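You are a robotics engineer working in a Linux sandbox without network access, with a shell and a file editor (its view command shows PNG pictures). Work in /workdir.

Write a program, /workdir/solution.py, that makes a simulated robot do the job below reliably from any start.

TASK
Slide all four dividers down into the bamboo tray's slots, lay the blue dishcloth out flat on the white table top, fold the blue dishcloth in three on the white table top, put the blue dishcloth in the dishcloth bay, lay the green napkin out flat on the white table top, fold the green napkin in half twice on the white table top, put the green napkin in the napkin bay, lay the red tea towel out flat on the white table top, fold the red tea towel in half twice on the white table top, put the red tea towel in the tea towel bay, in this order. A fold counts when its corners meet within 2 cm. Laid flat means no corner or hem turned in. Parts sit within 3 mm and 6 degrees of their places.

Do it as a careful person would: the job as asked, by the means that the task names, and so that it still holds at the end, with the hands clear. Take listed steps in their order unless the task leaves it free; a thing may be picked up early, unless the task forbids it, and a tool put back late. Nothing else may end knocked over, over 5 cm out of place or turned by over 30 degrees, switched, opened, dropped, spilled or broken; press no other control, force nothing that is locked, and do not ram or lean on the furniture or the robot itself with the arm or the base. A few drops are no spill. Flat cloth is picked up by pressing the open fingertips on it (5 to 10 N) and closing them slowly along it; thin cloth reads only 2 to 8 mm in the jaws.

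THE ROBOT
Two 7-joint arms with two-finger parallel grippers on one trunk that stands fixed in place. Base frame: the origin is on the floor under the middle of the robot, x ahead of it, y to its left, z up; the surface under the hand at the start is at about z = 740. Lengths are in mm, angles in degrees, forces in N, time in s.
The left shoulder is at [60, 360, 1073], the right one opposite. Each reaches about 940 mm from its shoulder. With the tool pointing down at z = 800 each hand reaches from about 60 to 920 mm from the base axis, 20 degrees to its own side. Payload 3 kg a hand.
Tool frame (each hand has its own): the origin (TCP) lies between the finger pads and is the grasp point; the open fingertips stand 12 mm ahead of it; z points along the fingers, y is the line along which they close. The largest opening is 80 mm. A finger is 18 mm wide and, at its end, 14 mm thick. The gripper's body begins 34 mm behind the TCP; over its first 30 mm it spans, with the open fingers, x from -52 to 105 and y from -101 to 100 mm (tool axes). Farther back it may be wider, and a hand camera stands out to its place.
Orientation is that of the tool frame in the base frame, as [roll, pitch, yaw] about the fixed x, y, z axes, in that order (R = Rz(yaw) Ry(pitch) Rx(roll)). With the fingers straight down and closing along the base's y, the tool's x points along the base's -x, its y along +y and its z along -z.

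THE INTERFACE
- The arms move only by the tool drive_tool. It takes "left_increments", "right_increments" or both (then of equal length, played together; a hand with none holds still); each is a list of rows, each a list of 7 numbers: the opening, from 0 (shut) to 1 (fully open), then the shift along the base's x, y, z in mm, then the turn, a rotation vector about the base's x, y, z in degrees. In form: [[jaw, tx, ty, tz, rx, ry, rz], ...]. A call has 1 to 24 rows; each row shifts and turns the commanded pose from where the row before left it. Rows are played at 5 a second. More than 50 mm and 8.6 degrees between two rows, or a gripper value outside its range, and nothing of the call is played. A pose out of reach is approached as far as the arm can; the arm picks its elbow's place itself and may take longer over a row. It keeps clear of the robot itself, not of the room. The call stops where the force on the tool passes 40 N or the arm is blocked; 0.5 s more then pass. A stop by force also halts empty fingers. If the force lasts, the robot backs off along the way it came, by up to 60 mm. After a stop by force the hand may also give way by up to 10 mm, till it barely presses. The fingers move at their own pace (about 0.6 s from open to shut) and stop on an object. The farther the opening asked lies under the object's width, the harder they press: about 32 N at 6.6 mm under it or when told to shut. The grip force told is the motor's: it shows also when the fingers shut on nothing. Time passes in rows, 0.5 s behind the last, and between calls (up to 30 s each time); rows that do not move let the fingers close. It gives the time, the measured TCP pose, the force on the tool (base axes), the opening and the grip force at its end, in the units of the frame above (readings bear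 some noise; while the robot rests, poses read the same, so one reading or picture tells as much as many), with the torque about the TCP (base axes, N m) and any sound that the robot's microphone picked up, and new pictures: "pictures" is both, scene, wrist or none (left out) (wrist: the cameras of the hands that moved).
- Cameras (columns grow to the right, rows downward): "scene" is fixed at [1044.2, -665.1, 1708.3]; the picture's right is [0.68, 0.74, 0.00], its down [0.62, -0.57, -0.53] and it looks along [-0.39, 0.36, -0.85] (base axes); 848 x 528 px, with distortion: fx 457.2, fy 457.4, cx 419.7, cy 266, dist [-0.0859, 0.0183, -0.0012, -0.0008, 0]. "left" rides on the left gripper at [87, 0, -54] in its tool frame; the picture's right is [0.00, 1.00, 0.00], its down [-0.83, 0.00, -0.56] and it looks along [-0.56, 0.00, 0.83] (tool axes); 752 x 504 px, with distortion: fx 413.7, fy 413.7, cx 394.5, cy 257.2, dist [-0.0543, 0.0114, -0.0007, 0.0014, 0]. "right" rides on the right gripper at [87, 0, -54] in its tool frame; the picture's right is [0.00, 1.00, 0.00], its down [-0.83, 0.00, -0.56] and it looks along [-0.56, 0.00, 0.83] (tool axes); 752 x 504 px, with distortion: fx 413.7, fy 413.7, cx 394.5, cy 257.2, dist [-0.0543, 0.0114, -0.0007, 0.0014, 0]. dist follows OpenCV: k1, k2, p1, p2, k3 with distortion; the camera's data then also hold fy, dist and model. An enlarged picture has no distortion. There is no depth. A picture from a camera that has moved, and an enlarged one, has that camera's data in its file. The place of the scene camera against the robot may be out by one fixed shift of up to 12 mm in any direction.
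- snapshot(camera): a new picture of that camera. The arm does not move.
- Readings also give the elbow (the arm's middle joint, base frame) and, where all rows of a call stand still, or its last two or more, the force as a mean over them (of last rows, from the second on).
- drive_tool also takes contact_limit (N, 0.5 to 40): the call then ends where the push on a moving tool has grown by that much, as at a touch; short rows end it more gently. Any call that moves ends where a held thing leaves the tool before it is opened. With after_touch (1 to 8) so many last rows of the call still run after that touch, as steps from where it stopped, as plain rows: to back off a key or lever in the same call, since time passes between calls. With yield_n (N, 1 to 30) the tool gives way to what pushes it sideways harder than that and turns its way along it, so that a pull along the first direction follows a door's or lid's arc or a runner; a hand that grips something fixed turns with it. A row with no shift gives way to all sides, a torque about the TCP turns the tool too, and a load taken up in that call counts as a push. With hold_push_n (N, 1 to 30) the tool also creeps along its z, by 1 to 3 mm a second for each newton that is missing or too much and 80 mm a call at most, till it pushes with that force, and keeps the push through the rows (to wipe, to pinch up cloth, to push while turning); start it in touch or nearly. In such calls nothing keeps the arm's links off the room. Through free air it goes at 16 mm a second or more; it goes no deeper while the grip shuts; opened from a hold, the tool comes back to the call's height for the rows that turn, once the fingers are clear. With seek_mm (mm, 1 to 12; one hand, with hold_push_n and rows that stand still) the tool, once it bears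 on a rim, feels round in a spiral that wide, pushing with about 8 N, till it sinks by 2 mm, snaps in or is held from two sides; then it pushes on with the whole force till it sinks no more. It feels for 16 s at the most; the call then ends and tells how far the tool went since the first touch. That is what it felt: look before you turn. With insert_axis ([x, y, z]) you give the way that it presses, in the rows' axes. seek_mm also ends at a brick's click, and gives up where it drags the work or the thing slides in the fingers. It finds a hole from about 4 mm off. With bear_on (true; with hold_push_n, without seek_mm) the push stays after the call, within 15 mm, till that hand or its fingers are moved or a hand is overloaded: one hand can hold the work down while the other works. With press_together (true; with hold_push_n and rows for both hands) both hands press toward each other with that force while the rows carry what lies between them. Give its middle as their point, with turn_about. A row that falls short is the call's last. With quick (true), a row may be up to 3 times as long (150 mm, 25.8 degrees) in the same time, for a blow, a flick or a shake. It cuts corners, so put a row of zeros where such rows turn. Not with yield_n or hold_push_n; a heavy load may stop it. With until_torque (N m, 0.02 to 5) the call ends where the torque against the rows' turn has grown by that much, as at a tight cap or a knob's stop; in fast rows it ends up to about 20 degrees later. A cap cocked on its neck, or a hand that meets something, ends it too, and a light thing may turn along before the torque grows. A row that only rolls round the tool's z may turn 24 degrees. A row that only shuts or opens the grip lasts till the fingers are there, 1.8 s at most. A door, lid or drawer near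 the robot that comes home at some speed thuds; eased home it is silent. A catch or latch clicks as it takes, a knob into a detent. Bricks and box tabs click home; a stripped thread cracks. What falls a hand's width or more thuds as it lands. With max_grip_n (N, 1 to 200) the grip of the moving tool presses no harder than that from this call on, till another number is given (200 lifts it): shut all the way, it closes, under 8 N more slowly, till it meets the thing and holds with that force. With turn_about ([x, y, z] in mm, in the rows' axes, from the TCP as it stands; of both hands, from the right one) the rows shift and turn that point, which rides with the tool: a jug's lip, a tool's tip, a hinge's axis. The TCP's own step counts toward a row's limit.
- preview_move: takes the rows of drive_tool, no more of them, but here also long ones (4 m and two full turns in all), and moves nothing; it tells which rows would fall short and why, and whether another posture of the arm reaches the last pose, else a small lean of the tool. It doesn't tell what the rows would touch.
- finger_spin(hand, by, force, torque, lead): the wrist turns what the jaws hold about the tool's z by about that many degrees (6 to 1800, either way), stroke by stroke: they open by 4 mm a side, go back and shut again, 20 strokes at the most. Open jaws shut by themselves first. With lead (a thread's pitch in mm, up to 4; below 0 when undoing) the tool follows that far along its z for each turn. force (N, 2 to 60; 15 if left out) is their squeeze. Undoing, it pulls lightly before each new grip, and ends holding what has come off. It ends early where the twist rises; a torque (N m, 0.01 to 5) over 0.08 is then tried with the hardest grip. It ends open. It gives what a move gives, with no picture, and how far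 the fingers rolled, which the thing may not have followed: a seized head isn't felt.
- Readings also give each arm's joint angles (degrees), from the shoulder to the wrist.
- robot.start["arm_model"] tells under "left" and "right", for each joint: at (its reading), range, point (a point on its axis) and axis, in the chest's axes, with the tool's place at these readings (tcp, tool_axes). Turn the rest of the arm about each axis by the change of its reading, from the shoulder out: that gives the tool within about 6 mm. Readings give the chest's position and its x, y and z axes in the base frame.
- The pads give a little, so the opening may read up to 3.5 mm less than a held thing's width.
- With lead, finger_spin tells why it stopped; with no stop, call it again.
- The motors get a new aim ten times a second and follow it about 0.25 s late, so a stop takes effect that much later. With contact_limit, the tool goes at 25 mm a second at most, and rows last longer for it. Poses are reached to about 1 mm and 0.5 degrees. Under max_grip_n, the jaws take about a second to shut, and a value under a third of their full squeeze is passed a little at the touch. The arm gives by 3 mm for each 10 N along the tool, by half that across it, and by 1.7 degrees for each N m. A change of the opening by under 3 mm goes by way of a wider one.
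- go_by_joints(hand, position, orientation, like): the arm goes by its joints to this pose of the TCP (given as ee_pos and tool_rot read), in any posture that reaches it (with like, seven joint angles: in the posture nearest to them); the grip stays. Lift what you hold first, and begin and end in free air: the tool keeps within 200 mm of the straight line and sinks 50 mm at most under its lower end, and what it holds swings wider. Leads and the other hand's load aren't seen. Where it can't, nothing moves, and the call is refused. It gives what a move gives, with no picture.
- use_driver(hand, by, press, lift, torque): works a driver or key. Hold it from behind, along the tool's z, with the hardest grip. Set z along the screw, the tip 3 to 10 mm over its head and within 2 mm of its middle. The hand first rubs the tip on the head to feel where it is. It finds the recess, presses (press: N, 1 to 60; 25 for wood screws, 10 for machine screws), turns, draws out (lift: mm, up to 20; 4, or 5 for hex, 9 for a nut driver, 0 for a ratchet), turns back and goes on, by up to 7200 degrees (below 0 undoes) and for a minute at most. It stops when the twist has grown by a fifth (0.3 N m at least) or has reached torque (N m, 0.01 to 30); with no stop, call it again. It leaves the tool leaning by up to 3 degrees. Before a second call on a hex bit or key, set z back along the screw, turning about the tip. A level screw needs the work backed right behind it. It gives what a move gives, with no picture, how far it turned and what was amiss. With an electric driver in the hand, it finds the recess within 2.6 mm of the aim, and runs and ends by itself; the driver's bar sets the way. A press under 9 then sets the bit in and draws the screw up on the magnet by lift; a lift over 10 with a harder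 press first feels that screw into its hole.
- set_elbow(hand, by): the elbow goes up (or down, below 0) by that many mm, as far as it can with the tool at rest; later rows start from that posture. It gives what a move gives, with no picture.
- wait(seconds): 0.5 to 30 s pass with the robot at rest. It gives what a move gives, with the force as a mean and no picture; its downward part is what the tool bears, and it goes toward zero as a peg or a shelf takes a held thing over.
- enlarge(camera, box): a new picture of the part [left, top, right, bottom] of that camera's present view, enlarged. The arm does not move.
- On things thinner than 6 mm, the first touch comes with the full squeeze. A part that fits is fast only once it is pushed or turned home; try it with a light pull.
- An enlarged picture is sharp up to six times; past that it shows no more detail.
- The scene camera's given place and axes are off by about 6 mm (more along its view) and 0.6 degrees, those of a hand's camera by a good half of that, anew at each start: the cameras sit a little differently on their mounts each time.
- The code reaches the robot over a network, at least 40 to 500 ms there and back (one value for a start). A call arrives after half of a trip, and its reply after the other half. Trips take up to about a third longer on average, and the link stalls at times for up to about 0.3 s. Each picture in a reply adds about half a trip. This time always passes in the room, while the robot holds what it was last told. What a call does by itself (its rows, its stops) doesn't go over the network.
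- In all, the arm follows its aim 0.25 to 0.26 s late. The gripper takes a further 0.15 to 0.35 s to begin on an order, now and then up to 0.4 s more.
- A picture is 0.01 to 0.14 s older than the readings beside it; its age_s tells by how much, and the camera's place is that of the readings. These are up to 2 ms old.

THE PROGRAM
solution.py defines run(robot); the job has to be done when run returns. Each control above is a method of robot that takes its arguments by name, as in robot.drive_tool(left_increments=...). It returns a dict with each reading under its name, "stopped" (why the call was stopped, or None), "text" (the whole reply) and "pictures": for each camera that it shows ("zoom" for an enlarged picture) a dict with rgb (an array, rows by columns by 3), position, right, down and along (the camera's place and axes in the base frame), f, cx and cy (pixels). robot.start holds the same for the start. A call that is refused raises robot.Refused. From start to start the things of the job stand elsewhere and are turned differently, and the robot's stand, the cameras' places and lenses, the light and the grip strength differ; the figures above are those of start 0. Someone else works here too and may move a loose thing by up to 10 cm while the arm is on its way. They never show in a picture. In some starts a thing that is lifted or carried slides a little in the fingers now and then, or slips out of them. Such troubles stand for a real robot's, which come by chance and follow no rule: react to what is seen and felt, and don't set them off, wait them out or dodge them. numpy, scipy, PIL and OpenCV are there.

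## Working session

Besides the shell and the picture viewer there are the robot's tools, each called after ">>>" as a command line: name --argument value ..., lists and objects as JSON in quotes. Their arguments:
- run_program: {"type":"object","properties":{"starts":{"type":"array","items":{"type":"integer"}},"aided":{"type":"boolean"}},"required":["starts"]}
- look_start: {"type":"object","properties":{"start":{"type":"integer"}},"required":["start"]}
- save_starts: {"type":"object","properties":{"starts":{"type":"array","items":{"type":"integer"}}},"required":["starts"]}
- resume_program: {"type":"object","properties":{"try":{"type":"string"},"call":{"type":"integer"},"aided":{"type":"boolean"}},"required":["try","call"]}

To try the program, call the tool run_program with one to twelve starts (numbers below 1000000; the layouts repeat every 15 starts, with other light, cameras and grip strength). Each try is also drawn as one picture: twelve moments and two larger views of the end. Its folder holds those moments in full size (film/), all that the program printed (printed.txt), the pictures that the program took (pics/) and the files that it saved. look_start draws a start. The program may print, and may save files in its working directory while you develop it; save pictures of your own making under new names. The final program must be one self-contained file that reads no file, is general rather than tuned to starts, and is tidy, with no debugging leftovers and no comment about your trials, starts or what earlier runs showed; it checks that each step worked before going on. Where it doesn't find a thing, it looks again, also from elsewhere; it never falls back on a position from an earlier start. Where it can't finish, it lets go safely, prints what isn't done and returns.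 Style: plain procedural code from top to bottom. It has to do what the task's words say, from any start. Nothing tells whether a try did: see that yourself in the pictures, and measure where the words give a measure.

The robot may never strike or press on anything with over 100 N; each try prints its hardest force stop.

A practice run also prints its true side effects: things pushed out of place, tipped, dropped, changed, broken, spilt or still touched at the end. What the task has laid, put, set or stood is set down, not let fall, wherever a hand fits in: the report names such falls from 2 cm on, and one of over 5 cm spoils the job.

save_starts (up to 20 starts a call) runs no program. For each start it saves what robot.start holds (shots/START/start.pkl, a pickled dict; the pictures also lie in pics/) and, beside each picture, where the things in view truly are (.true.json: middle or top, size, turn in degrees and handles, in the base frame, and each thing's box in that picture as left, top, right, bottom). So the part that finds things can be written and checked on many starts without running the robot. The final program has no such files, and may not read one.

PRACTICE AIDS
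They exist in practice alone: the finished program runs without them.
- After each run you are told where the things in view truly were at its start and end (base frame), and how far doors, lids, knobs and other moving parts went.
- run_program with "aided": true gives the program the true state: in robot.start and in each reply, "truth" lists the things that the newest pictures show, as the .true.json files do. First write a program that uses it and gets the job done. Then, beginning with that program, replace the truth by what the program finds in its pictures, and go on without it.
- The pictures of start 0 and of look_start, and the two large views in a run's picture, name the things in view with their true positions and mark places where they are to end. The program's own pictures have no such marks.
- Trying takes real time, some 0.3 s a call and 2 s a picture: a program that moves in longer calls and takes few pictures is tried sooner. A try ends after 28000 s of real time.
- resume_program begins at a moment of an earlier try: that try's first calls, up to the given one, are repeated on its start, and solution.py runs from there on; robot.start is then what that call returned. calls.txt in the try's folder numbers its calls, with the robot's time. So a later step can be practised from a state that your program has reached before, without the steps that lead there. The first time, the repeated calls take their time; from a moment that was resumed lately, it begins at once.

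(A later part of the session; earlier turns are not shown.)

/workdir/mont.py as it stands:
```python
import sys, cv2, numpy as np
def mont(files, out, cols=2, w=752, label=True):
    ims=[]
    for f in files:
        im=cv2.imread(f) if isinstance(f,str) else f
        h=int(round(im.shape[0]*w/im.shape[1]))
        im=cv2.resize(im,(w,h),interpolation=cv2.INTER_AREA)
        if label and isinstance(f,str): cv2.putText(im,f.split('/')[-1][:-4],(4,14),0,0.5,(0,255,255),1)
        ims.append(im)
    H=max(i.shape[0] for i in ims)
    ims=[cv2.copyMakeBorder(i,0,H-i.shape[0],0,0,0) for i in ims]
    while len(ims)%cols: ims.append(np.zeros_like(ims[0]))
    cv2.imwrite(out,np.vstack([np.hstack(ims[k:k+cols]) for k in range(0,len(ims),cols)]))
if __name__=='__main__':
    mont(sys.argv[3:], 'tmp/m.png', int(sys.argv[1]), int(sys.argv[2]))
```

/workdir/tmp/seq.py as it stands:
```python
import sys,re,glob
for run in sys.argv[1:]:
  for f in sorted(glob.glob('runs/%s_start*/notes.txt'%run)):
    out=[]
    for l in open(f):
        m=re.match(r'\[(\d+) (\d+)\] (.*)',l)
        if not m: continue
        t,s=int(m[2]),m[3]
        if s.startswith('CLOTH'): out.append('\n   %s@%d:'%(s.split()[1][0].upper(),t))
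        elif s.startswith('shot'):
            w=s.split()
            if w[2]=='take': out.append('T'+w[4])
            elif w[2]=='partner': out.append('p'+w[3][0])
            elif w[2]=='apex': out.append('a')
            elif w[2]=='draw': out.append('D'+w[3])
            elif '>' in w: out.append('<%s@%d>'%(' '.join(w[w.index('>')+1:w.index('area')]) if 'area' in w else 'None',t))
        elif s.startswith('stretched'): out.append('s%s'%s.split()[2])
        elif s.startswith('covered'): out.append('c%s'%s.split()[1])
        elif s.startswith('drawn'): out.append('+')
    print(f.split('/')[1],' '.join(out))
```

>>> run_program --starts '[144,145,146,147,148,149,150,151,152,153,154,155]' --aided true

```text
start 144: the program ran to its end; ended at 706 s after 307 calls; force stops 5, the hardest at 40 N; side effects: wl napkin is still touched; picture: runs/036_start144/film.png
truly, at the start (base frame, mm): tray divider middle [658.0, -6.0, 760.0], turned 97.0 degrees; tray divider middle [600.0, -85.0, 760.0], turned -89.0 degrees; tray divider middle [865.0, -127.0, 760.0], turned 106.0 degrees; tray divider middle [730.0, -85.0, 760.0], turned -93.0 degrees; blue dishcloth middle [555.0, 194.0, 754.0]; white table top top [820.0, -100.0, 740.0], turned -90.0 degrees; dishcloth bay top [575.0, -455.0, 745.0], turned -90.0 degrees; green napkin middle [791.0, 194.0, 757.0]; napkin bay top [725.0, -455.0, 745.0], turned -90.0 degrees; red tea towel middle [705.0, 430.0, 760.0]; tea towel bay top [902.0, -455.0, 745.0], turned -90.0 degrees; bamboo drawer tray middle [752.0, -455.0, 763.0], turned -90.0 degrees
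truly, at the end (base frame, mm): tray divider middle [640.0, -454.0, 765.0], turned 90.0 degrees; tray divider middle [513.0, -454.0, 765.0], turned -90.0 degrees; tray divider middle [993.0, -455.0, 765.0], turned 90.0 degrees; tray divider middle [813.0, -455.0, 765.0], turned -90.0 degrees; blue dishcloth middle [568.0, -692.0, 764.0]; white table top top [820.0, -100.0, 740.0], turned -90.0 degrees; dishcloth bay top [576.0, -454.0, 745.0], turned -90.0 degrees; green napkin middle [625.0, 82.0, 744.0]; napkin bay top [726.0, -454.0, 745.0], turned -90.0 degrees; red tea towel middle [705.0, 430.0, 760.0]; tea towel bay top [903.0, -454.0, 745.0], turned -90.0 degrees

start 145: the program ran to its end; ended at 715 s after 310 calls; force stops 3, the hardest at 40 N; side effects: wl tray was pushed out of place; wl towel is still touched; picture: runs/036_start145/film.png
truly, at the start (base frame, mm): tray divider middle [531.0, -115.0, 760.0], turned 73.0 degrees; tray divider middle [626.0, -103.0, 760.0], turned -93.0 degrees; tray divider middle [681.0, -104.0, 760.0], turned -89.0 degrees; tray divider middle [745.0, -119.0, 760.0], turned 98.0 degrees; blue dishcloth middle [570.0, 202.0, 756.0]; white table top top [820.0, -100.0, 740.0], turned -90.0 degrees; dishcloth bay top [575.0, -455.0, 745.0], turned -90.0 degrees; green napkin middle [803.0, 169.0, 753.0]; napkin bay top [725.0, -455.0, 745.0], turned -90.0 degrees; red tea towel middle [734.0, 408.0, 758.0]; tea towel bay top [902.0, -455.0, 745.0], turned -90.0 degrees
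truly, at the end (base frame, mm): tray divider middle [471.0, -457.0, 765.0], turned 90.0 degrees; tray divider middle [344.0, -458.0, 765.0], turned -90.0 degrees; tray divider middle [644.0, -456.0, 765.0], turned -90.0 degrees; tray divider middle [825.0, -456.0, 765.0], turned 90.0 degrees; blue dishcloth middle [578.0, -708.0, 762.0]; white table top top [820.0, -100.0, 740.0], turned -90.0 degrees; dishcloth bay top [408.0, -457.0, 745.0], turned -90.0 degrees; green napkin middle [723.0, -707.0, 757.0]; napkin bay top [558.0, -457.0, 745.0], turned -90.0 degrees; red tea towel middle [619.0, -194.0, 1018.0]; tea towel bay top [734.0, -456.0, 745.0], turned -90.0 degrees; bamboo drawer tray middle [584.0, -457.0, 763.0], turned -90.0 degrees

start 146: the program ran to its end; ended at 706 s after 297 calls; force stops 2, the hardest at 40 N; side effects: wl napkin is still touched; picture: runs/036_start146/film.png
truly, at the start (base frame, mm): tray divider middle [757.0, -124.0, 760.0], turned -69.0 degrees; tray divider middle [559.0, -124.0, 760.0], turned 106.0 degrees; tray divider middle [675.0, -110.0, 760.0], turned -90.0 degrees; tray divider middle [643.0, -96.0, 760.0], turned -91.0 degrees; blue dishcloth middle [570.0, 202.0, 756.0]; white table top top [820.0, -100.0, 740.0], turned -90.0 degrees; dishcloth bay top [575.0, -455.0, 745.0], turned -90.0 degrees; green napkin middle [791.0, 194.0, 757.0]; napkin bay top [725.0, -455.0, 745.0], turned -90.0 degrees; red tea towel middle [743.0, 432.0, 761.0]; tea towel bay top [902.0, -455.0, 745.0], turned -90.0 degrees; bamboo drawer tray middle [752.0, -455.0, 763.0], turned -90.0 degrees
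truly, at the end (base frame, mm): tray divider middle [990.0, -455.0, 765.0], turned -90.0 degrees; tray divider middle [509.0, -455.0, 765.0], turned 90.0 degrees; tray divider middle [810.0, -455.0, 765.0], turned -90.0 degrees; tray divider middle [637.0, -455.0, 765.0], turned -90.0 degrees; blue dishcloth middle [558.0, -702.0, 763.0]; dishcloth bay top [573.0, -455.0, 745.0], turned -90.0 degrees; green napkin middle [769.0, 158.0, 853.0]; napkin bay top [723.0, -455.0, 745.0], turned -90.0 degrees; red tea towel middle [743.0, 432.0, 761.0]; tea towel bay top [900.0, -454.0, 745.0], turned -90.0 degrees; bamboo drawer tray middle [750.0, -455.0, 763.0], turned -90.0 degrees

start 147: the program ran to its end; ended at 702 s after 290 calls; force stops 4, the hardest at 40 N; side effects: wl towel is still touched; picture: runs/036_start147/film.png
truly, at the start (base frame, mm): tray divider middle [561.0, -186.0, 760.0], turned -83.0 degrees; tray divider middle [617.0, -148.0, 760.0], turned -91.0 degrees; tray divider middle [664.0, -155.0, 760.0], turned -95.0 degrees; tray divider middle [851.0, -221.0, 760.0], turned -108.0 degrees; blue dishcloth middle [554.0, 93.0, 755.0]; white table top top [820.0, -200.0, 740.0], turned -90.0 degrees; dishcloth bay top [575.0, -555.0, 745.0], turned -90.0 degrees; green napkin middle [811.0, 87.0, 756.0]; napkin bay top [725.0, -555.0, 745.0], turned -90.0 degrees; red tea towel middle [661.0, 354.0, 760.0]; tea towel bay top [902.0, -555.0, 745.0], turned -90.0 degrees
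truly, at the end (base frame, mm): tray divider middle [513.0, -557.0, 765.0], turned -90.0 degrees; tray divider middle [640.0, -556.0, 765.0], turned -90.0 degrees; tray divider middle [813.0, -556.0, 765.0], turned -90.0 degrees; tray divider middle [993.0, -555.0, 765.0], turned -90.0 degrees; blue dishcloth middle [566.0, -792.0, 763.0]; white table top top [820.0, -200.0, 740.0], turned -90.0 degrees; green napkin middle [744.0, -820.0, 760.0]; red tea towel middle [743.0, -54.0, 751.0]; tea towel bay top [903.0, -555.0, 745.0], turned -90.0 degrees; bamboo drawer tray middle [753.0, -555.0, 763.0], turned -90.0 degrees

start 148: the program ran to its end; ended at 703 s after 290 calls; force stops 4, the hardest at 50 N; side effects: wl napkin is still touched; picture: runs/036_start148/film.png
truly, at the start (base frame, mm): tray divider middle [510.0, -120.0, 760.0], turned -90.0 degrees; tray divider middle [598.0, -109.0, 760.0], turned 68.0 degrees; tray divider middle [475.0, -126.0, 760.0], turned -92.0 degrees; tray divider middle [700.0, -131.0, 760.0], turned -91.0 degrees; blue dishcloth middle [585.0, 197.0, 755.0]; white table top top [820.0, -100.0, 740.0], turned -90.0 degrees; dishcloth bay top [575.0, -455.0, 745.0], turned -90.0 degrees; green napkin middle [835.0, 185.0, 758.0]; napkin bay top [725.0, -455.0, 745.0], turned -90.0 degrees; red tea towel middle [695.0, 436.0, 759.0]; tea towel bay top [902.0, -455.0, 745.0], turned -90.0 degrees; bamboo drawer tray middle [752.0, -455.0, 763.0], turned -90.0 degrees
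truly, at the end (base frame, mm): tray divider middle [508.0, -456.0, 765.0], turned -90.0 degrees; tray divider middle [988.0, -454.0, 765.0], turned -90.0 degrees; tray divider middle [808.0, -454.0, 765.0], turned -90.0 degrees; blue dishcloth middle [573.0, -693.0, 769.0]; white table top top [820.0, -100.0, 740.0], turned -90.0 degrees; green napkin middle [707.0, -115.0, 915.0]; napkin bay top [721.0, -455.0, 745.0], turned -90.0 degrees; red tea towel middle [695.0, 436.0, 759.0]; tea towel bay top [898.0, -454.0, 745.0], turned -90.0 degrees; bamboo drawer tray middle [748.0, -454.0, 763.0], turned -90.0 degrees

start 149: the program ran to its end; ended at 700 s after 293 calls; force stops 4, the hardest at 40 N; side effects: none; picture: runs/036_start149/film.png
truly, at the start (base frame, mm): tray divider middle [502.0, -123.0, 760.0], turned -88.0 degrees; tray divider middle [639.0, -80.0, 760.0], turned -67.0 degrees; tray divider middle [867.0, -73.0, 760.0], turned -89.0 degrees; tray divider middle [770.0, -101.0, 760.0], turned -83.0 degrees; blue dishcloth middle [570.0, 202.0, 756.0]; white table top top [820.0, -100.0, 740.0], turned -90.0 degrees; dishcloth bay top [575.0, -455.0, 745.0], turned -90.0 degrees; green napkin middle [816.0, 187.0, 756.0]; napkin bay top [725.0, -455.0, 745.0], turned -90.0 degrees; red tea towel middle [675.0, 426.0, 759.0]; tea towel bay top [902.0, -455.0, 745.0], turned -90.0 degrees; bamboo drawer tray middle [752.0, -455.0, 763.0], turned -90.0 degrees
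truly, at the end (base frame, mm): tray divider middle [511.0, -450.0, 765.0], turned -91.0 degrees; tray divider middle [638.0, -451.0, 765.0], turned -91.0 degrees; tray divider middle [991.0, -455.0, 765.0], turned -91.0 degrees; tray divider middle [811.0, -452.0, 765.0], turned -91.0 degrees; blue dishcloth middle [567.0, -694.0, 768.0]; white table top top [820.0, -100.0, 740.0], turned -90.0 degrees; dishcloth bay top [575.0, -450.0, 745.0], turned -91.0 degrees; green napkin middle [728.0, -709.0, 761.0]; napkin bay top [725.0, -452.0, 745.0], turned -91.0 degrees; red tea towel middle [675.0, 64.0, 742.0]; tea towel bay top [901.0, -453.0, 745.0], turned -91.0 degrees; bamboo drawer tray middle [751.0, -452.0, 763.0], turned -91.0 degrees

start 150: the program ran to its end; ended at 738 s after 292 calls; force stops 2, the hardest at 40 N; side effects: wl napkin is still touched; picture: runs/036_start150/film.png
truly, at the start (base frame, mm): tray divider middle [514.0, -163.0, 760.0], turned -85.0 degrees; tray divider middle [582.0, -229.0, 760.0], turned -83.0 degrees; tray divider middle [654.0, -225.0, 760.0], turned -91.0 degrees; tray divider middle [829.0, -235.0, 760.0], turned 128.0 degrees; blue dishcloth middle [560.0, 104.0, 755.0]; white table top top [820.0, -200.0, 740.0], turned -90.0 degrees; dishcloth bay top [575.0, -555.0, 745.0], turned -90.0 degrees; green napkin middle [815.0, 99.0, 756.0]; napkin bay top [725.0, -555.0, 745.0], turned -90.0 degrees; red tea towel middle [696.0, 326.0, 766.0]; tea towel bay top [902.0, -555.0, 745.0], turned -90.0 degrees; bamboo drawer tray middle [752.0, -555.0, 763.0], turned -90.0 degrees
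truly, at the end (base frame, mm): tray divider middle [512.0, -555.0, 765.0], turned -90.0 degrees; tray divider middle [640.0, -556.0, 765.0], turned -90.0 degrees; tray divider middle [813.0, -556.0, 765.0], turned -90.0 degrees; tray divider middle [993.0, -557.0, 765.0], turned 90.0 degrees; blue dishcloth middle [562.0, -803.0, 764.0]; white table top top [820.0, -200.0, 740.0], turned -90.0 degrees; dishcloth bay top [576.0, -555.0, 745.0], turned -90.0 degrees; green napkin middle [710.0, 112.0, 916.0]; napkin bay top [726.0, -555.0, 745.0], turned -90.0 degrees; red tea towel middle [696.0, 326.0, 766.0]; tea towel bay top [903.0, -556.0, 745.0], turned -90.0 degrees

start 151: the program ran to its end; ended at 701 s after 288 calls; force stops 3, the hardest at 40 N; side effects: none; picture: runs/036_start151/film.png
truly, at the start (base frame, mm): tray divider middle [525.0, -196.0, 760.0], turned 85.0 degrees; tray divider middle [595.0, -228.0, 760.0], turned -86.0 degrees; tray divider middle [659.0, -128.0, 760.0], turned -90.0 degrees; tray divider middle [874.0, -220.0, 760.0], turned 86.0 degrees; blue dishcloth middle [569.0, 85.0, 755.0]; white table top top [820.0, -200.0, 740.0], turned -90.0 degrees; dishcloth bay top [575.0, -555.0, 745.0], turned -90.0 degrees; green napkin middle [833.0, 88.0, 758.0]; napkin bay top [725.0, -555.0, 745.0], turned -90.0 degrees; red tea towel middle [669.0, 342.0, 758.0]; tea towel bay top [902.0, -555.0, 745.0], turned -90.0 degrees
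truly, at the end (base frame, mm): tray divider middle [510.0, -552.0, 765.0], turned 90.0 degrees; tray divider middle [811.0, -552.0, 765.0], turned -90.0 degrees; tray divider middle [991.0, -551.0, 765.0], turned 90.0 degrees; white table top top [820.0, -200.0, 740.0], turned -90.0 degrees; green napkin middle [736.0, -817.0, 758.0]; red tea towel middle [541.0, -52.0, 736.0]; tea towel bay top [901.0, -551.0, 745.0], turned -90.0 degrees; bamboo drawer tray middle [751.0, -551.0, 763.0], turned -90.0 degrees

start 152: the program ran to its end; ended at 700 s after 279 calls; force stops 0; side effects: wl napkin is still touched; picture: runs/036_start152/film.png
truly, at the start (base frame, mm): tray divider middle [552.0, -233.0, 760.0], turned -100.0 degrees; tray divider middle [643.0, -226.0, 760.0], turned -91.0 degrees; tray divider middle [706.0, -232.0, 760.0], turned -77.0 degrees; tray divider middle [844.0, -189.0, 760.0], turned 68.0 degrees; blue dishcloth middle [557.0, 93.0, 754.0]; white table top top [820.0, -200.0, 740.0], turned -90.0 degrees; dishcloth bay top [575.0, -555.0, 745.0], turned -90.0 degrees; green napkin middle [814.0, 87.0, 755.0]; napkin bay top [725.0, -555.0, 745.0], turned -90.0 degrees; red tea towel middle [684.0, 306.0, 759.0]; tea towel bay top [902.0, -555.0, 745.0], turned -90.0 degrees; bamboo drawer tray middle [752.0, -555.0, 763.0], turned -90.0 degrees
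truly, at the end (base frame, mm): tray divider middle [508.0, -556.0, 765.0], turned -90.0 degrees; tray divider middle [635.0, -555.0, 765.0], turned -90.0 degrees; tray divider middle [809.0, -555.0, 765.0], turned -90.0 degrees; blue dishcloth middle [576.0, -800.0, 769.0]; white table top top [820.0, -200.0, 740.0], turned -90.0 degrees; dishcloth bay top [572.0, -555.0, 745.0], turned -90.0 degrees; green napkin middle [631.0, 147.0, 1099.0]; napkin bay top [722.0, -554.0, 745.0], turned -90.0 degrees; red tea towel middle [684.0, 306.0, 759.0]; tea towel bay top [898.0, -554.0, 745.0], turned -90.0 degrees

start 153: the program ran to its end; ended at 701 s after 302 calls; force stops 13, the hardest at 40 N; side effects: wl towel is still touched; picture: runs/036_start153/film.png
truly, at the start (base frame, mm): tray divider middle [541.0, -120.0, 760.0], turned -78.0 degrees; tray divider middle [614.0, -92.0, 760.0], turned -92.0 degrees; tray divider middle [669.0, -19.0, 760.0], turned 87.0 degrees; tray divider middle [838.0, -93.0, 760.0], turned -64.0 degrees; blue dishcloth middle [570.0, 202.0, 756.0]; white table top top [820.0, -100.0, 740.0], turned -90.0 degrees; dishcloth bay top [575.0, -455.0, 745.0], turned -90.0 degrees; green napkin middle [791.0, 194.0, 757.0]; napkin bay top [725.0, -455.0, 745.0], turned -90.0 degrees; red tea towel middle [697.0, 456.0, 760.0]; tea towel bay top [902.0, -455.0, 745.0], turned -90.0 degrees; bamboo drawer tray middle [752.0, -455.0, 763.0], turned -90.0 degrees
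truly, at the end (base frame, mm): tray divider middle [512.0, -454.0, 765.0], turned -90.0 degrees; tray divider middle [639.0, -454.0, 765.0], turned -90.0 degrees; tray divider middle [813.0, -455.0, 765.0], turned 90.0 degrees; tray divider middle [992.0, -455.0, 765.0], turned -90.0 degrees; blue dishcloth middle [569.0, -705.0, 765.0]; white table top top [820.0, -100.0, 740.0], turned -90.0 degrees; dishcloth bay top [576.0, -454.0, 745.0], turned -90.0 degrees; green napkin middle [734.0, -704.0, 754.0]; napkin bay top [726.0, -454.0, 745.0], turned -90.0 degrees; red tea towel middle [546.0, 43.0, 741.0]; tea towel bay top [902.0, -454.0, 745.0], turned -90.0 degrees

start 154: the program ran to its end; ended at 701 s after 316 calls; force stops 2, the hardest at 40 N; side effects: wl napkin is still touched; picture: runs/036_start154/film.png
truly, at the start (base frame, mm): tray divider middle [543.0, -125.0, 760.0], turned 101.0 degrees; tray divider middle [653.0, -8.0, 760.0], turned -85.0 degrees; tray divider middle [880.0, -132.0, 760.0], turned 75.0 degrees; tray divider middle [764.0, -117.0, 760.0], turned -99.0 degrees; blue dishcloth middle [558.0, 220.0, 754.0]; white table top top [820.0, -100.0, 740.0], turned -90.0 degrees; dishcloth bay top [575.0, -455.0, 745.0], turned -90.0 degrees; green napkin middle [827.0, 188.0, 755.0]; napkin bay top [725.0, -455.0, 745.0], turned -90.0 degrees; red tea towel middle [676.0, 466.0, 760.0]; tea towel bay top [902.0, -455.0, 745.0], turned -90.0 degrees
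truly, at the end (base frame, mm): tray divider middle [511.0, -454.0, 765.0], turned 90.0 degrees; tray divider middle [638.0, -455.0, 765.0], turned -90.0 degrees; tray divider middle [990.0, -455.0, 765.0], turned 90.0 degrees; tray divider middle [810.0, -455.0, 765.0], turned -90.0 degrees; blue dishcloth middle [581.0, -708.0, 765.0]; white table top top [820.0, -100.0, 740.0], turned -90.0 degrees; dishcloth bay top [574.0, -454.0, 745.0], turned -90.0 degrees; green napkin middle [680.0, 87.0, 751.0]; napkin bay top [724.0, -454.0, 745.0], turned -90.0 degrees; red tea towel middle [676.0, 466.0, 760.0]; tea towel bay top [900.0, -455.0, 745.0], turned -90.0 degrees

start 155: the program ran to its end; ended at 702 s after 296 calls; force stops 2, the hardest at 40 N; side effects: wl towel is still touched; picture: runs/036_start155/film.png
truly, at the start (base frame, mm): tray divider middle [511.0, -106.0, 760.0], turned -91.0 degrees; tray divider middle [818.0, -99.0, 760.0], turned 80.0 degrees; tray divider middle [674.0, -126.0, 760.0], turned -80.0 degrees; tray divider middle [758.0, -97.0, 760.0], turned -88.0 degrees; blue dishcloth middle [561.0, 207.0, 754.0]; white table top top [820.0, -100.0, 740.0], turned -90.0 degrees; dishcloth bay top [575.0, -455.0, 745.0], turned -90.0 degrees; green napkin middle [839.0, 221.0, 756.0]; napkin bay top [725.0, -455.0, 745.0], turned -90.0 degrees; red tea towel middle [704.0, 440.0, 760.0]; tea towel bay top [902.0, -455.0, 745.0], turned -90.0 degrees; bamboo drawer tray middle [752.0, -455.0, 763.0], turned -90.0 degrees
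truly, at the end (base frame, mm): tray divider middle [510.0, -450.0, 765.0], turned -90.0 degrees; tray divider middle [990.0, -451.0, 765.0], turned 90.0 degrees; tray divider middle [637.0, -450.0, 765.0], turned -90.0 degrees; tray divider middle [810.0, -450.0, 765.0], turned -90.0 degrees; blue dishcloth middle [565.0, -702.0, 769.0]; white table top top [820.0, -100.0, 740.0], turned -90.0 degrees; dishcloth bay top [573.0, -450.0, 745.0], turned -90.0 degrees; green napkin middle [731.0, -722.0, 757.0]; napkin bay top [723.0, -450.0, 745.0], turned -90.0 degrees; red tea towel middle [682.0, -11.0, 762.0]; tea towel bay top [900.0, -450.0, 745.0], turned -90.0 degrees; bamboo drawer tray middle [750.0, -450.0, 763.0], turned -90.0 degrees
```

```bash
cd /workdir && sed -i "s/out.append('T'+w\[4\])/out.append('T'+w[4])/" tmp/seq.py && python3 tmp/seq.py 036 | cut -c1-420; grep -hE "DIVIDERS|Traceback" runs/036_start*/notes.txt; grep -E " insert " runs/036_start*/notes.txt | sed -E 's/runs.036_start//; s/notes.txt//' | cut -c1-110
```

```text
036_start144 
   G@207: T0.32 pF s202 c1.0 D0.74 + T0.96 s231 c1.0 D0.83 + <flat@334> <folded once@363> <folded once@385> <crumpled@419> T0.31 pF s197 c0.0 pT s291 a s170 c0.97 T0.51 pF s302 a s188 c1.0 D0.68 + T0.96
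036_start145 
   R@292: T0.20 pF s390 a s221 c0.88 D0.69 D0.70 T0.70 pF s404 a pF s434 a s219 c1.0 D0.87 + <flat@542> <folded once@571> <folded@610> <crumpled@657> T0.28 pF
036_start146 
   G@189: T0.32 pF s208 c0.9 T0.52 pF s246 pT s243 c0.71 pF s229 c0.7 pT s209 c0.17 pF s194 c0.59 pT s194 c1.0 D0.56 + T0.82 pF s204 c0.65 pT s254 pF s315 a
036_start147 
   R@356: T0.19 pF s433 a s340 c1.0 D0.81 + <flat@468> <crumpled@499> T0.70 s206 c0.99 D0.76 + D0.91 + T0.96 pF s435 a s293 pF s424 a
036_start148 
   G@260: T0.34 pF s336 a s185 c0.29 pF s334 a s180 c0.35 pF s334 a s188 c0.16 T0.20 pF pT pF pT pF pT T0.15 pF pT pF
036_start149 
   R@265: T0.19 pF s433 a s323 c1.0 D0.80 + <flat@385> <folded once@415> <crumpled@443> T0.21 pF s268 c0.09 pT s425 a s186 c1.0 D0.76 + D1.00 + T1.01 s237 c1.0 D0.86 + D1.02 + T1.02
036_start150 
   G@345: T0.26 pF s335 a s178 c0.37 pF s337 a s197 c0.21 pF s230 c1.0 D0.78 + <flat@603> <folded once@634> <crumpled@673> T0.29 T0.29 pF
036_start151 
   R@324: T0.26 s318 c0.75 pT s420 a s317 c1.0 D0.75 + <flat@468> <crumpled@500> T0.50 pF s432 a s355 c0.91 D0.64 + T1.01 s339 c1.0 D0.81 + T1.03 s334 c1.0 D0.81
036_start152 
   G@204: T0.29 s330 a s179 c0.99 D0.71 + <flat@293> <crumpled@319> T0.50 pF s226 c0.0 pT s206 c0.0 pF s194 c0.18 pT s241 c0.4 pF s200 c0.17 pT pT s216 c0.34 T0.27 pF
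036_start153 
   R@256: T0.20 pF s432 a s215 c1.0 D0.84 + D0.98 + T1.00 T1.00 pF s433 a a s214 c0.87 D0.59 D0.59 T0.59 pF s432 a a s360 c0.48 pF s433 a s317 c1.0
036_start154 
   G@249: T0.35 pF s251 pF s339 a s174 c0.33 pT s184 c1.0 D0.75 + <flat@429> <folded once@453> <crumpled@488> T0.33 pF s267 pT s236 c0.04 pF s250 pT s214 c0.58 pF
036_start155 
   R@248: T0.19 pF s328 c0.6 pT pT s413 a s320 c0.98 D0.66 + T0.91 s336 c1.0 D0.79 + T0.94 s243 c0.63 pT pT pT s351 c0.5 pF s430 a s338 c0.4 pF
[86 173] DIVIDERS True
[121 236] DIVIDERS True
[81 157] DIVIDERS True
[141 297] DIVIDERS True
[113 227] DIVIDERS True
[103 210] DIVIDERS True
[133 305] DIVIDERS True
[126 269] DIVIDERS True
[79 167] DIVIDERS True
[98 201] DIVIDERS True
[108 215] DIVIDERS True
[96 191] DIVIDERS True
144/:[27 62] insert 0 0 0.0 [0.08, -0.03, -0.17] 11.8
144/:[42 90] insert 1 0 -0.1 [-0.11, 0.01, -0.09] 11.9
144/:[56 116] insert 2 0 -0.1 [0.01, -0.03, 0.06] 11.7
144/:[84 170] insert 3 0 -0.1 [-0.07, 0.03, 0.07] 11.6
145/:[21 46] insert 0 0 -0.1 [0.19, -0.04, -0.13] 11.6
145/:[85 171] insert 1 2 0.2 [-0.1, -0.03, -0.17] 11.6
145/:[99 198] insert 2 0 0.0 [0.01, 0.02, 0.09] 11.7
145/:[119 234] insert 3 0 0.0 [0.01, -0.01, 0.14] 11.5
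146/:[21 48] insert 0 0 0.2 [0.35, 0.02, 0.09] 11.4
146/:[35 74] insert 1 0 0.0 [-0.04, 0.01, -0.28] 11.7
146/:[59 117] insert 2 1 -0.1 [-0.02, -0.04, 0.26] 11.6
146/:[79 154] insert 3 0 0.0 [0.0, 0.03, 0.04] 11.7
147/:[21 47] insert 0 0 0.1 [-0.08, 0.0, -0.12] 11.7
147/:[96 214] insert 1 1 -0.4 [-0.05, 0.03, -0.17] 11.7
147/:[111 244] insert 2 0 -0.1 [0.04, 0.0, 0.01] 12.0
147/:[139 294] insert 3 0 0.2 [0.04, -0.05, 0.05] 12.1
148/:[50 113] insert 0 0 -0.4 [0.25, 0.02, -0.18] 11.6
148/:[64 138] insert 1 0 0.0 [-0.11, -0.02, -0.24] 12.0
148/:[78 166] insert 2 0 0.3 [-0.14, 0.03, 0.05] 11.7
148/:[111 224] insert 3 0 -0.1 [-0.06, 0.0, 0.08] 11.8
149/:[26 62] insert 0 0 31.6 [0.31, -0.07, 0.12] 11.6
149/:[44 101] insert 0 1 0.1 [-0.07, -0.04, -0.03] 11.5
149/:[58 129] insert 1 0 0.4 [0.06, -0.01, -0.12] 11.6
149/:[72 157] insert 2 0 -0.1 [-0.1, 0.06, 0.24] 11.6
149/:[101 207] insert 3 0 0.1 [0.02, 0.0, 0.18] 11.8
150/:[21 54] insert 0 0 -0.3 [-0.03, -0.03, -0.21] 11.6
150/:[62 148] insert 1 1 0.0 [-0.07, 0.04, -0.13] 11.5
150/:[103 246] insert 2 0 0.2 [0.02, 0.0, 0.07] 11.9
150/:[131 302] insert 3 0 0.2 [-0.02, 0.02, 0.36] 12.1
151/:[48 112] insert 0 1 0.0 [0.03, -0.01, -0.2] 11.9
151/:[62 142] insert 1 0 -0.3 [0.06, -0.01, 0.03] 11.6
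151/:[77 172] insert 2 0 5.1 [0.04, 0.02, 0.08] 11.6
151/:[96 213] insert 2 1 0.0 [-0.05, -0.02, 0.02] 11.7
151/:[124 266] insert 3 0 0.1 [-0.06, -0.03, 0.23] 12.0
152/:[21 48] insert 0 0 -0.2 [0.19, -0.02, -0.28] 11.8
152/:[35 78] insert 1 0 -0.2 [0.28, 0.02, -0.11] 11.5
152/:[49 107] insert 2 0 0.2 [-0.01, -0.01, 0.15] 11.5
152/:[77 164] insert 3 0 0.2 [-0.13, 0.03, 0.13] 11.6
153/:[21 49] insert 0 0 20.5 [-0.06, -0.06, 0.37] 11.8
153/:[39 88] insert 0 1 0.1 [-0.01, -0.04, -0.12] 11.5
153/:[53 116] insert 1 0 -0.2 [0.0, -0.05, -0.14] 11.8
153/:[68 146] insert 2 0 -0.1 [-0.02, -0.03, 0.2] 11.6
153/:[96 198] insert 3 0 0.0 [-0.03, -0.02, 0.11] 11.7
154/:[21 46] insert 0 0 0.2 [-0.14, -0.03, -0.18] 11.8
154/:[36 75] insert 1 0 0.3 [-0.08, 0.02, -0.19] 11.8
154/:[78 160] insert 2 1 0.1 [0.07, 0.05, 0.05] 12.0
154/:[106 212] insert 3 0 0.1 [0.09, -0.02, 0.26] 11.6
155/:[21 48] insert 0 0 0.3 [-0.18, 0.0, -0.09] 11.7
155/:[35 75] insert 1 0 -0.2 [-0.16, -0.03, 0.06] 11.5
155/:[48 100] insert 2 0 32.2 [0.34, -0.02, 0.53] 11.6
155/:[66 138] insert 2 1 -0.1 [0.08, -0.01, 0.1] 11.5
155/:[94 189] insert 3 0 -0.1 [0.03, -0.03, 0.25] 11.8
```

```bash
cd /workdir && grep -E "pushed| end |folded once >|flat > |folded >" runs/036_start*/notes.txt | sed -E 's/runs.036_start//; s/notes.txt//' | cut -c1-190
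```

```text
144/:[166 363] shot 7 flat > folded once area 31507 at [662.7  67.8] [252.9 123.  252.6 126.2] [1.9 2.6]
144/:[171 375] pushed {'left': [755.2, 2.6], 'right': [755.1, 5.0]} None
144/:[172 377] end 2 107.3 [array([14.7,  9.7,  0. ]), array([10. , 16.2,  0. ])] [2.6, 2.0] left behind 0.23
144/:[176 385] shot 8 folded once > folded once area 31093 at [661.3  65.1] [248.8 124.7 251.7 127.4] [13.2 15.4]
144/:[181 396] pushed {'left': [755.3, 2.6], 'right': [754.9, 2.0]} None
144/:[182 397] end 4 110.97 [array([16.9, 11.4,  0. ]), array([15.2, 17.2,  0. ])] [2.6, 2.0] left behind 0.0
144/:[194 419] shot 9 folded once > crumpled area 19199 at [601.4  64.9] [126.2 137.9 137.1 158.7] [17.6 15.2]
145/:[249 571] shot 13 flat > folded once area 47868 at [668.7  63.1] [375.6 131.1 368.4 127. ] [ 8.4 10.7]
145/:[254 582] pushed {'left': [755.9, 7.7], 'right': [756.0, 5.2]} None
145/:[255 584] end 2 108.82 [array([15.4,  8.7,  0. ]), array([ 9.3, 13. ,  0. ])] [5.1, 2.9] left behind 0.0
145/:[267 610] shot 14 folded once > folded area 25390 at [579.4  59.4] [192.  133.2 180.9 140.4] [5.1 7.8]
145/:[284 641] pushed {'right': [756.3, 6.3]} None
145/:[290 657] shot 15 folded > crumpled area 28487 at [ 739.8 -454.9] [169.9 192.9 134.7 191.6] [20.1  4.1]
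147/:[212 499] shot 6 flat > crumpled area 68177 at [627.9 -93.6] [196.8 271.  276.2 376.1] [23.5 41. ]
149/:[177 415] shot 6 flat > folded once area 48616 at [665.1  60. ] [128.4 377.2 132.2 371. ] [6.7 6.7]
149/:[182 426] pushed {'left': [756.5, 3.4], 'right': [754.0, 1.2]} None
149/:[183 428] end 2 116.08 [array([12.1,  9.9,  0. ]), array([10.8, 10.4,  0. ])] [3.4, 0.9] left behind 0.04
149/:[191 443] shot 7 folded once > crumpled area 20894 at [607.9   0.9] [236.4 131.9 160.4 108. ] [24.4 42.3]
150/:[252 634] shot 9 flat > folded once area 30709 at [666.2 -34.7] [253.8 123.  246.3 124.7] [8.2 9.7]
150/:[257 646] pushed {'left': [755.8, 5.5], 'right': [755.1, 7.9]} None
150/:[258 648] end 3.5 108.79 [array([13.7,  9.2,  0. ]), array([11.7, 14. ,  0. ])] [2.5, 1.7] left behind 0.0
150/:[270 673] shot 10 folded once > crumpled area 18385 at [607.2 -35.4] [151.8 130.7 118.5 169. ] [29.  43.5]
151/:[207 500] shot 6 flat > crumpled area 47862 at [663.7 -39.8] [123.3 389.5 136.6 370.3] [17.2 24.9]
152/:[137 319] shot 5 flat > crumpled area 31325 at [660.8 -32.7] [122.6 271.6 121.8 256.7] [12.5 14.1]
154/:[211 453] shot 8 flat > folded once area 31102 at [664.4  65.3] [258.7 126.5 239.8 125.9] [11.1 11.2]
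154/:[217 465] pushed {'left': [755.1, 2.6], 'right': [754.6, 1.3]} None
154/:[218 467] end 3.5 109.23 [array([14.7,  7.4,  0. ]), array([13.1, 13.4,  0. ])] [2.6, 1.3] left behind 0.08
154/:[230 488] shot 9 folded once > crumpled area 20546 at [593.3  79.4] [132.5 140.7 139.9 178.2] [19.2 24. ]
```

```bash
cd /workdir && ls runs/036_start144 runs/036_start150 | grep -vE "^r[0-9]" | tr '\n' ' '; python3 mont.py 2 1000 runs/036_start144/w0*.png runs/036_start150/w0*.png runs/036_start154/w0*.png runs/036_start149/w0*.png runs/036_start145/w0*.png
```

```text
runs/036_start144: c07t.png c08t.png c09o.png c09t.png calls.log calls.txt f06.png f07.png f08.png f09.png film film.png notes.txt pics printed.txt solution.py w01.png w02.png w03.png z01.png z02.png z03.png  runs/036_start150: c09t.png c10o.png c10t.png calls.log calls.txt f08.png f09.png f10.png film film.png notes.txt pics printed.txt solution.py w01.png w02.png z01.png z02.png z03.png 
```

View /workdir/tmp/m.png

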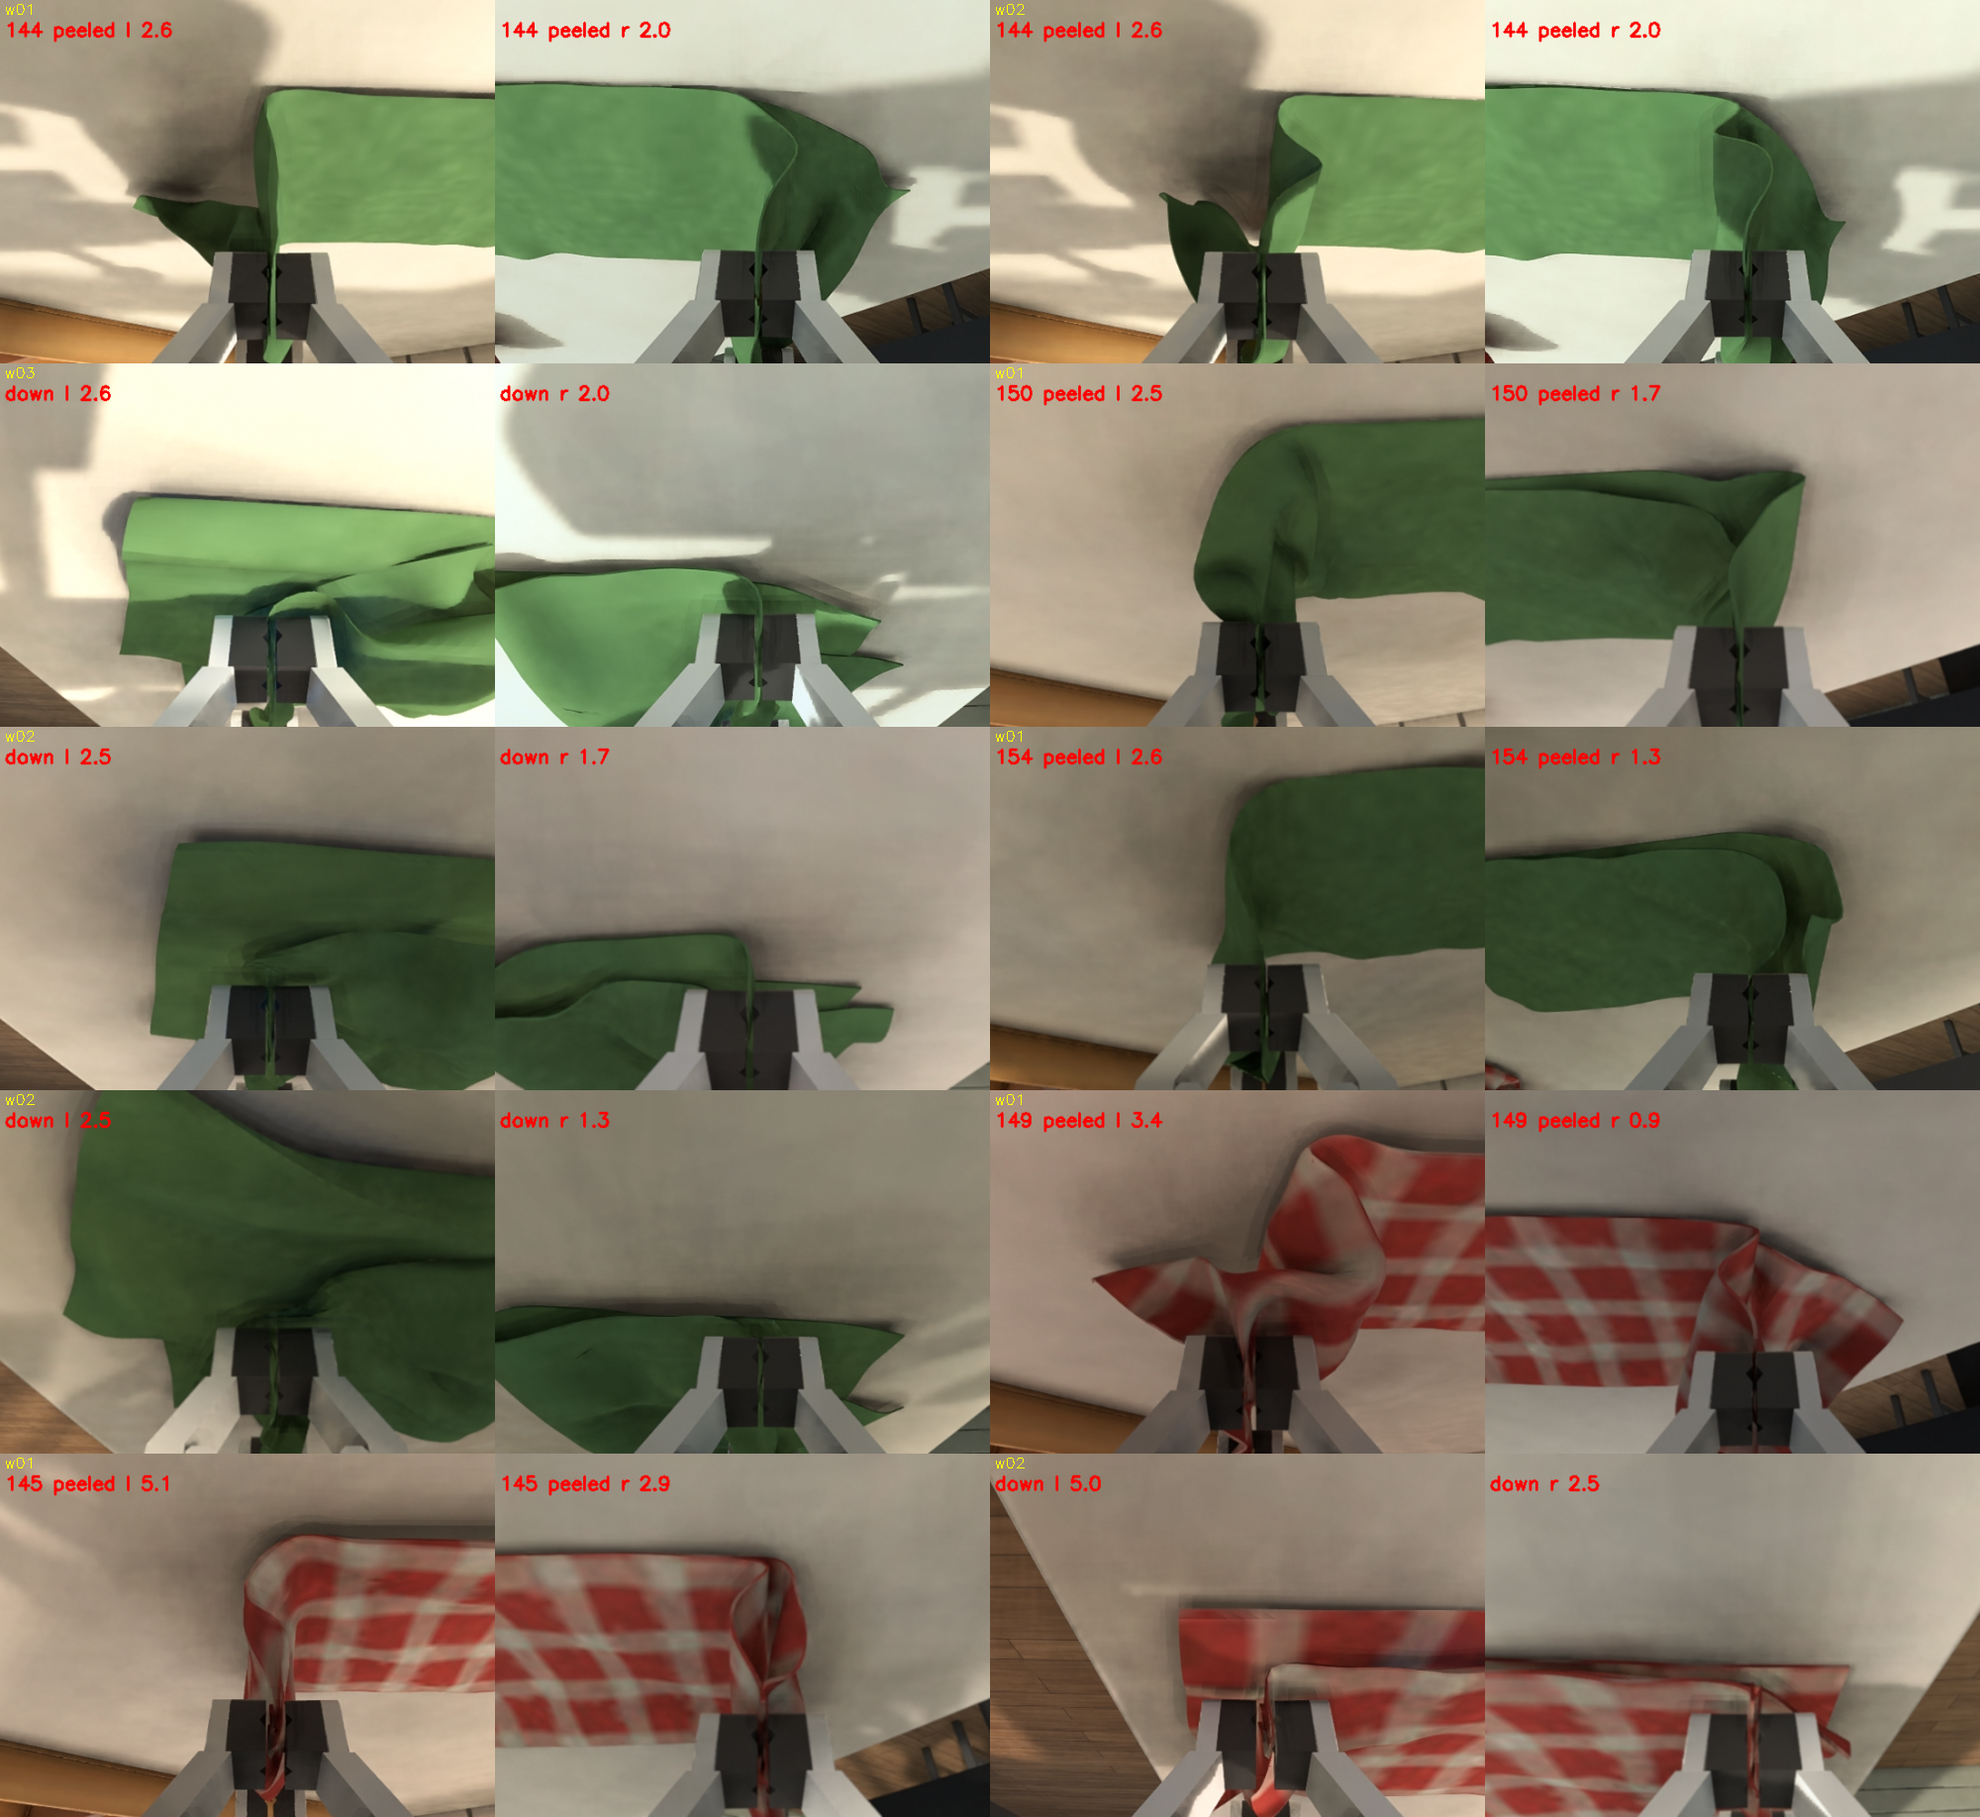

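```bash
cd /workdir && R=runs/036_start; python3 mont.py 5 400 ${R}144/z0[123].png ${R}144/c09t.png ${R}144/c09o.png ${R}150/z0[123].png ${R}150/c10t.png ${R}150/c10o.png ${R}154/z0[123].png ${R}154/c09t.png ${R}154/c09o.png ${R}145/z0[123].png ${R}145/c14t.png ${R}145/c14o.png ${R}145/z04.png ${R}145/c15t.png ${R}147/c06t.png ${R}151/c06t.png ${R}152/c05t.png ${R}144/c07t.png ${R}144/c08t.png ${R}150/c09t.png ${R}154/c08t.png ${R}149/c06t.png
```

```text
(no output)
```

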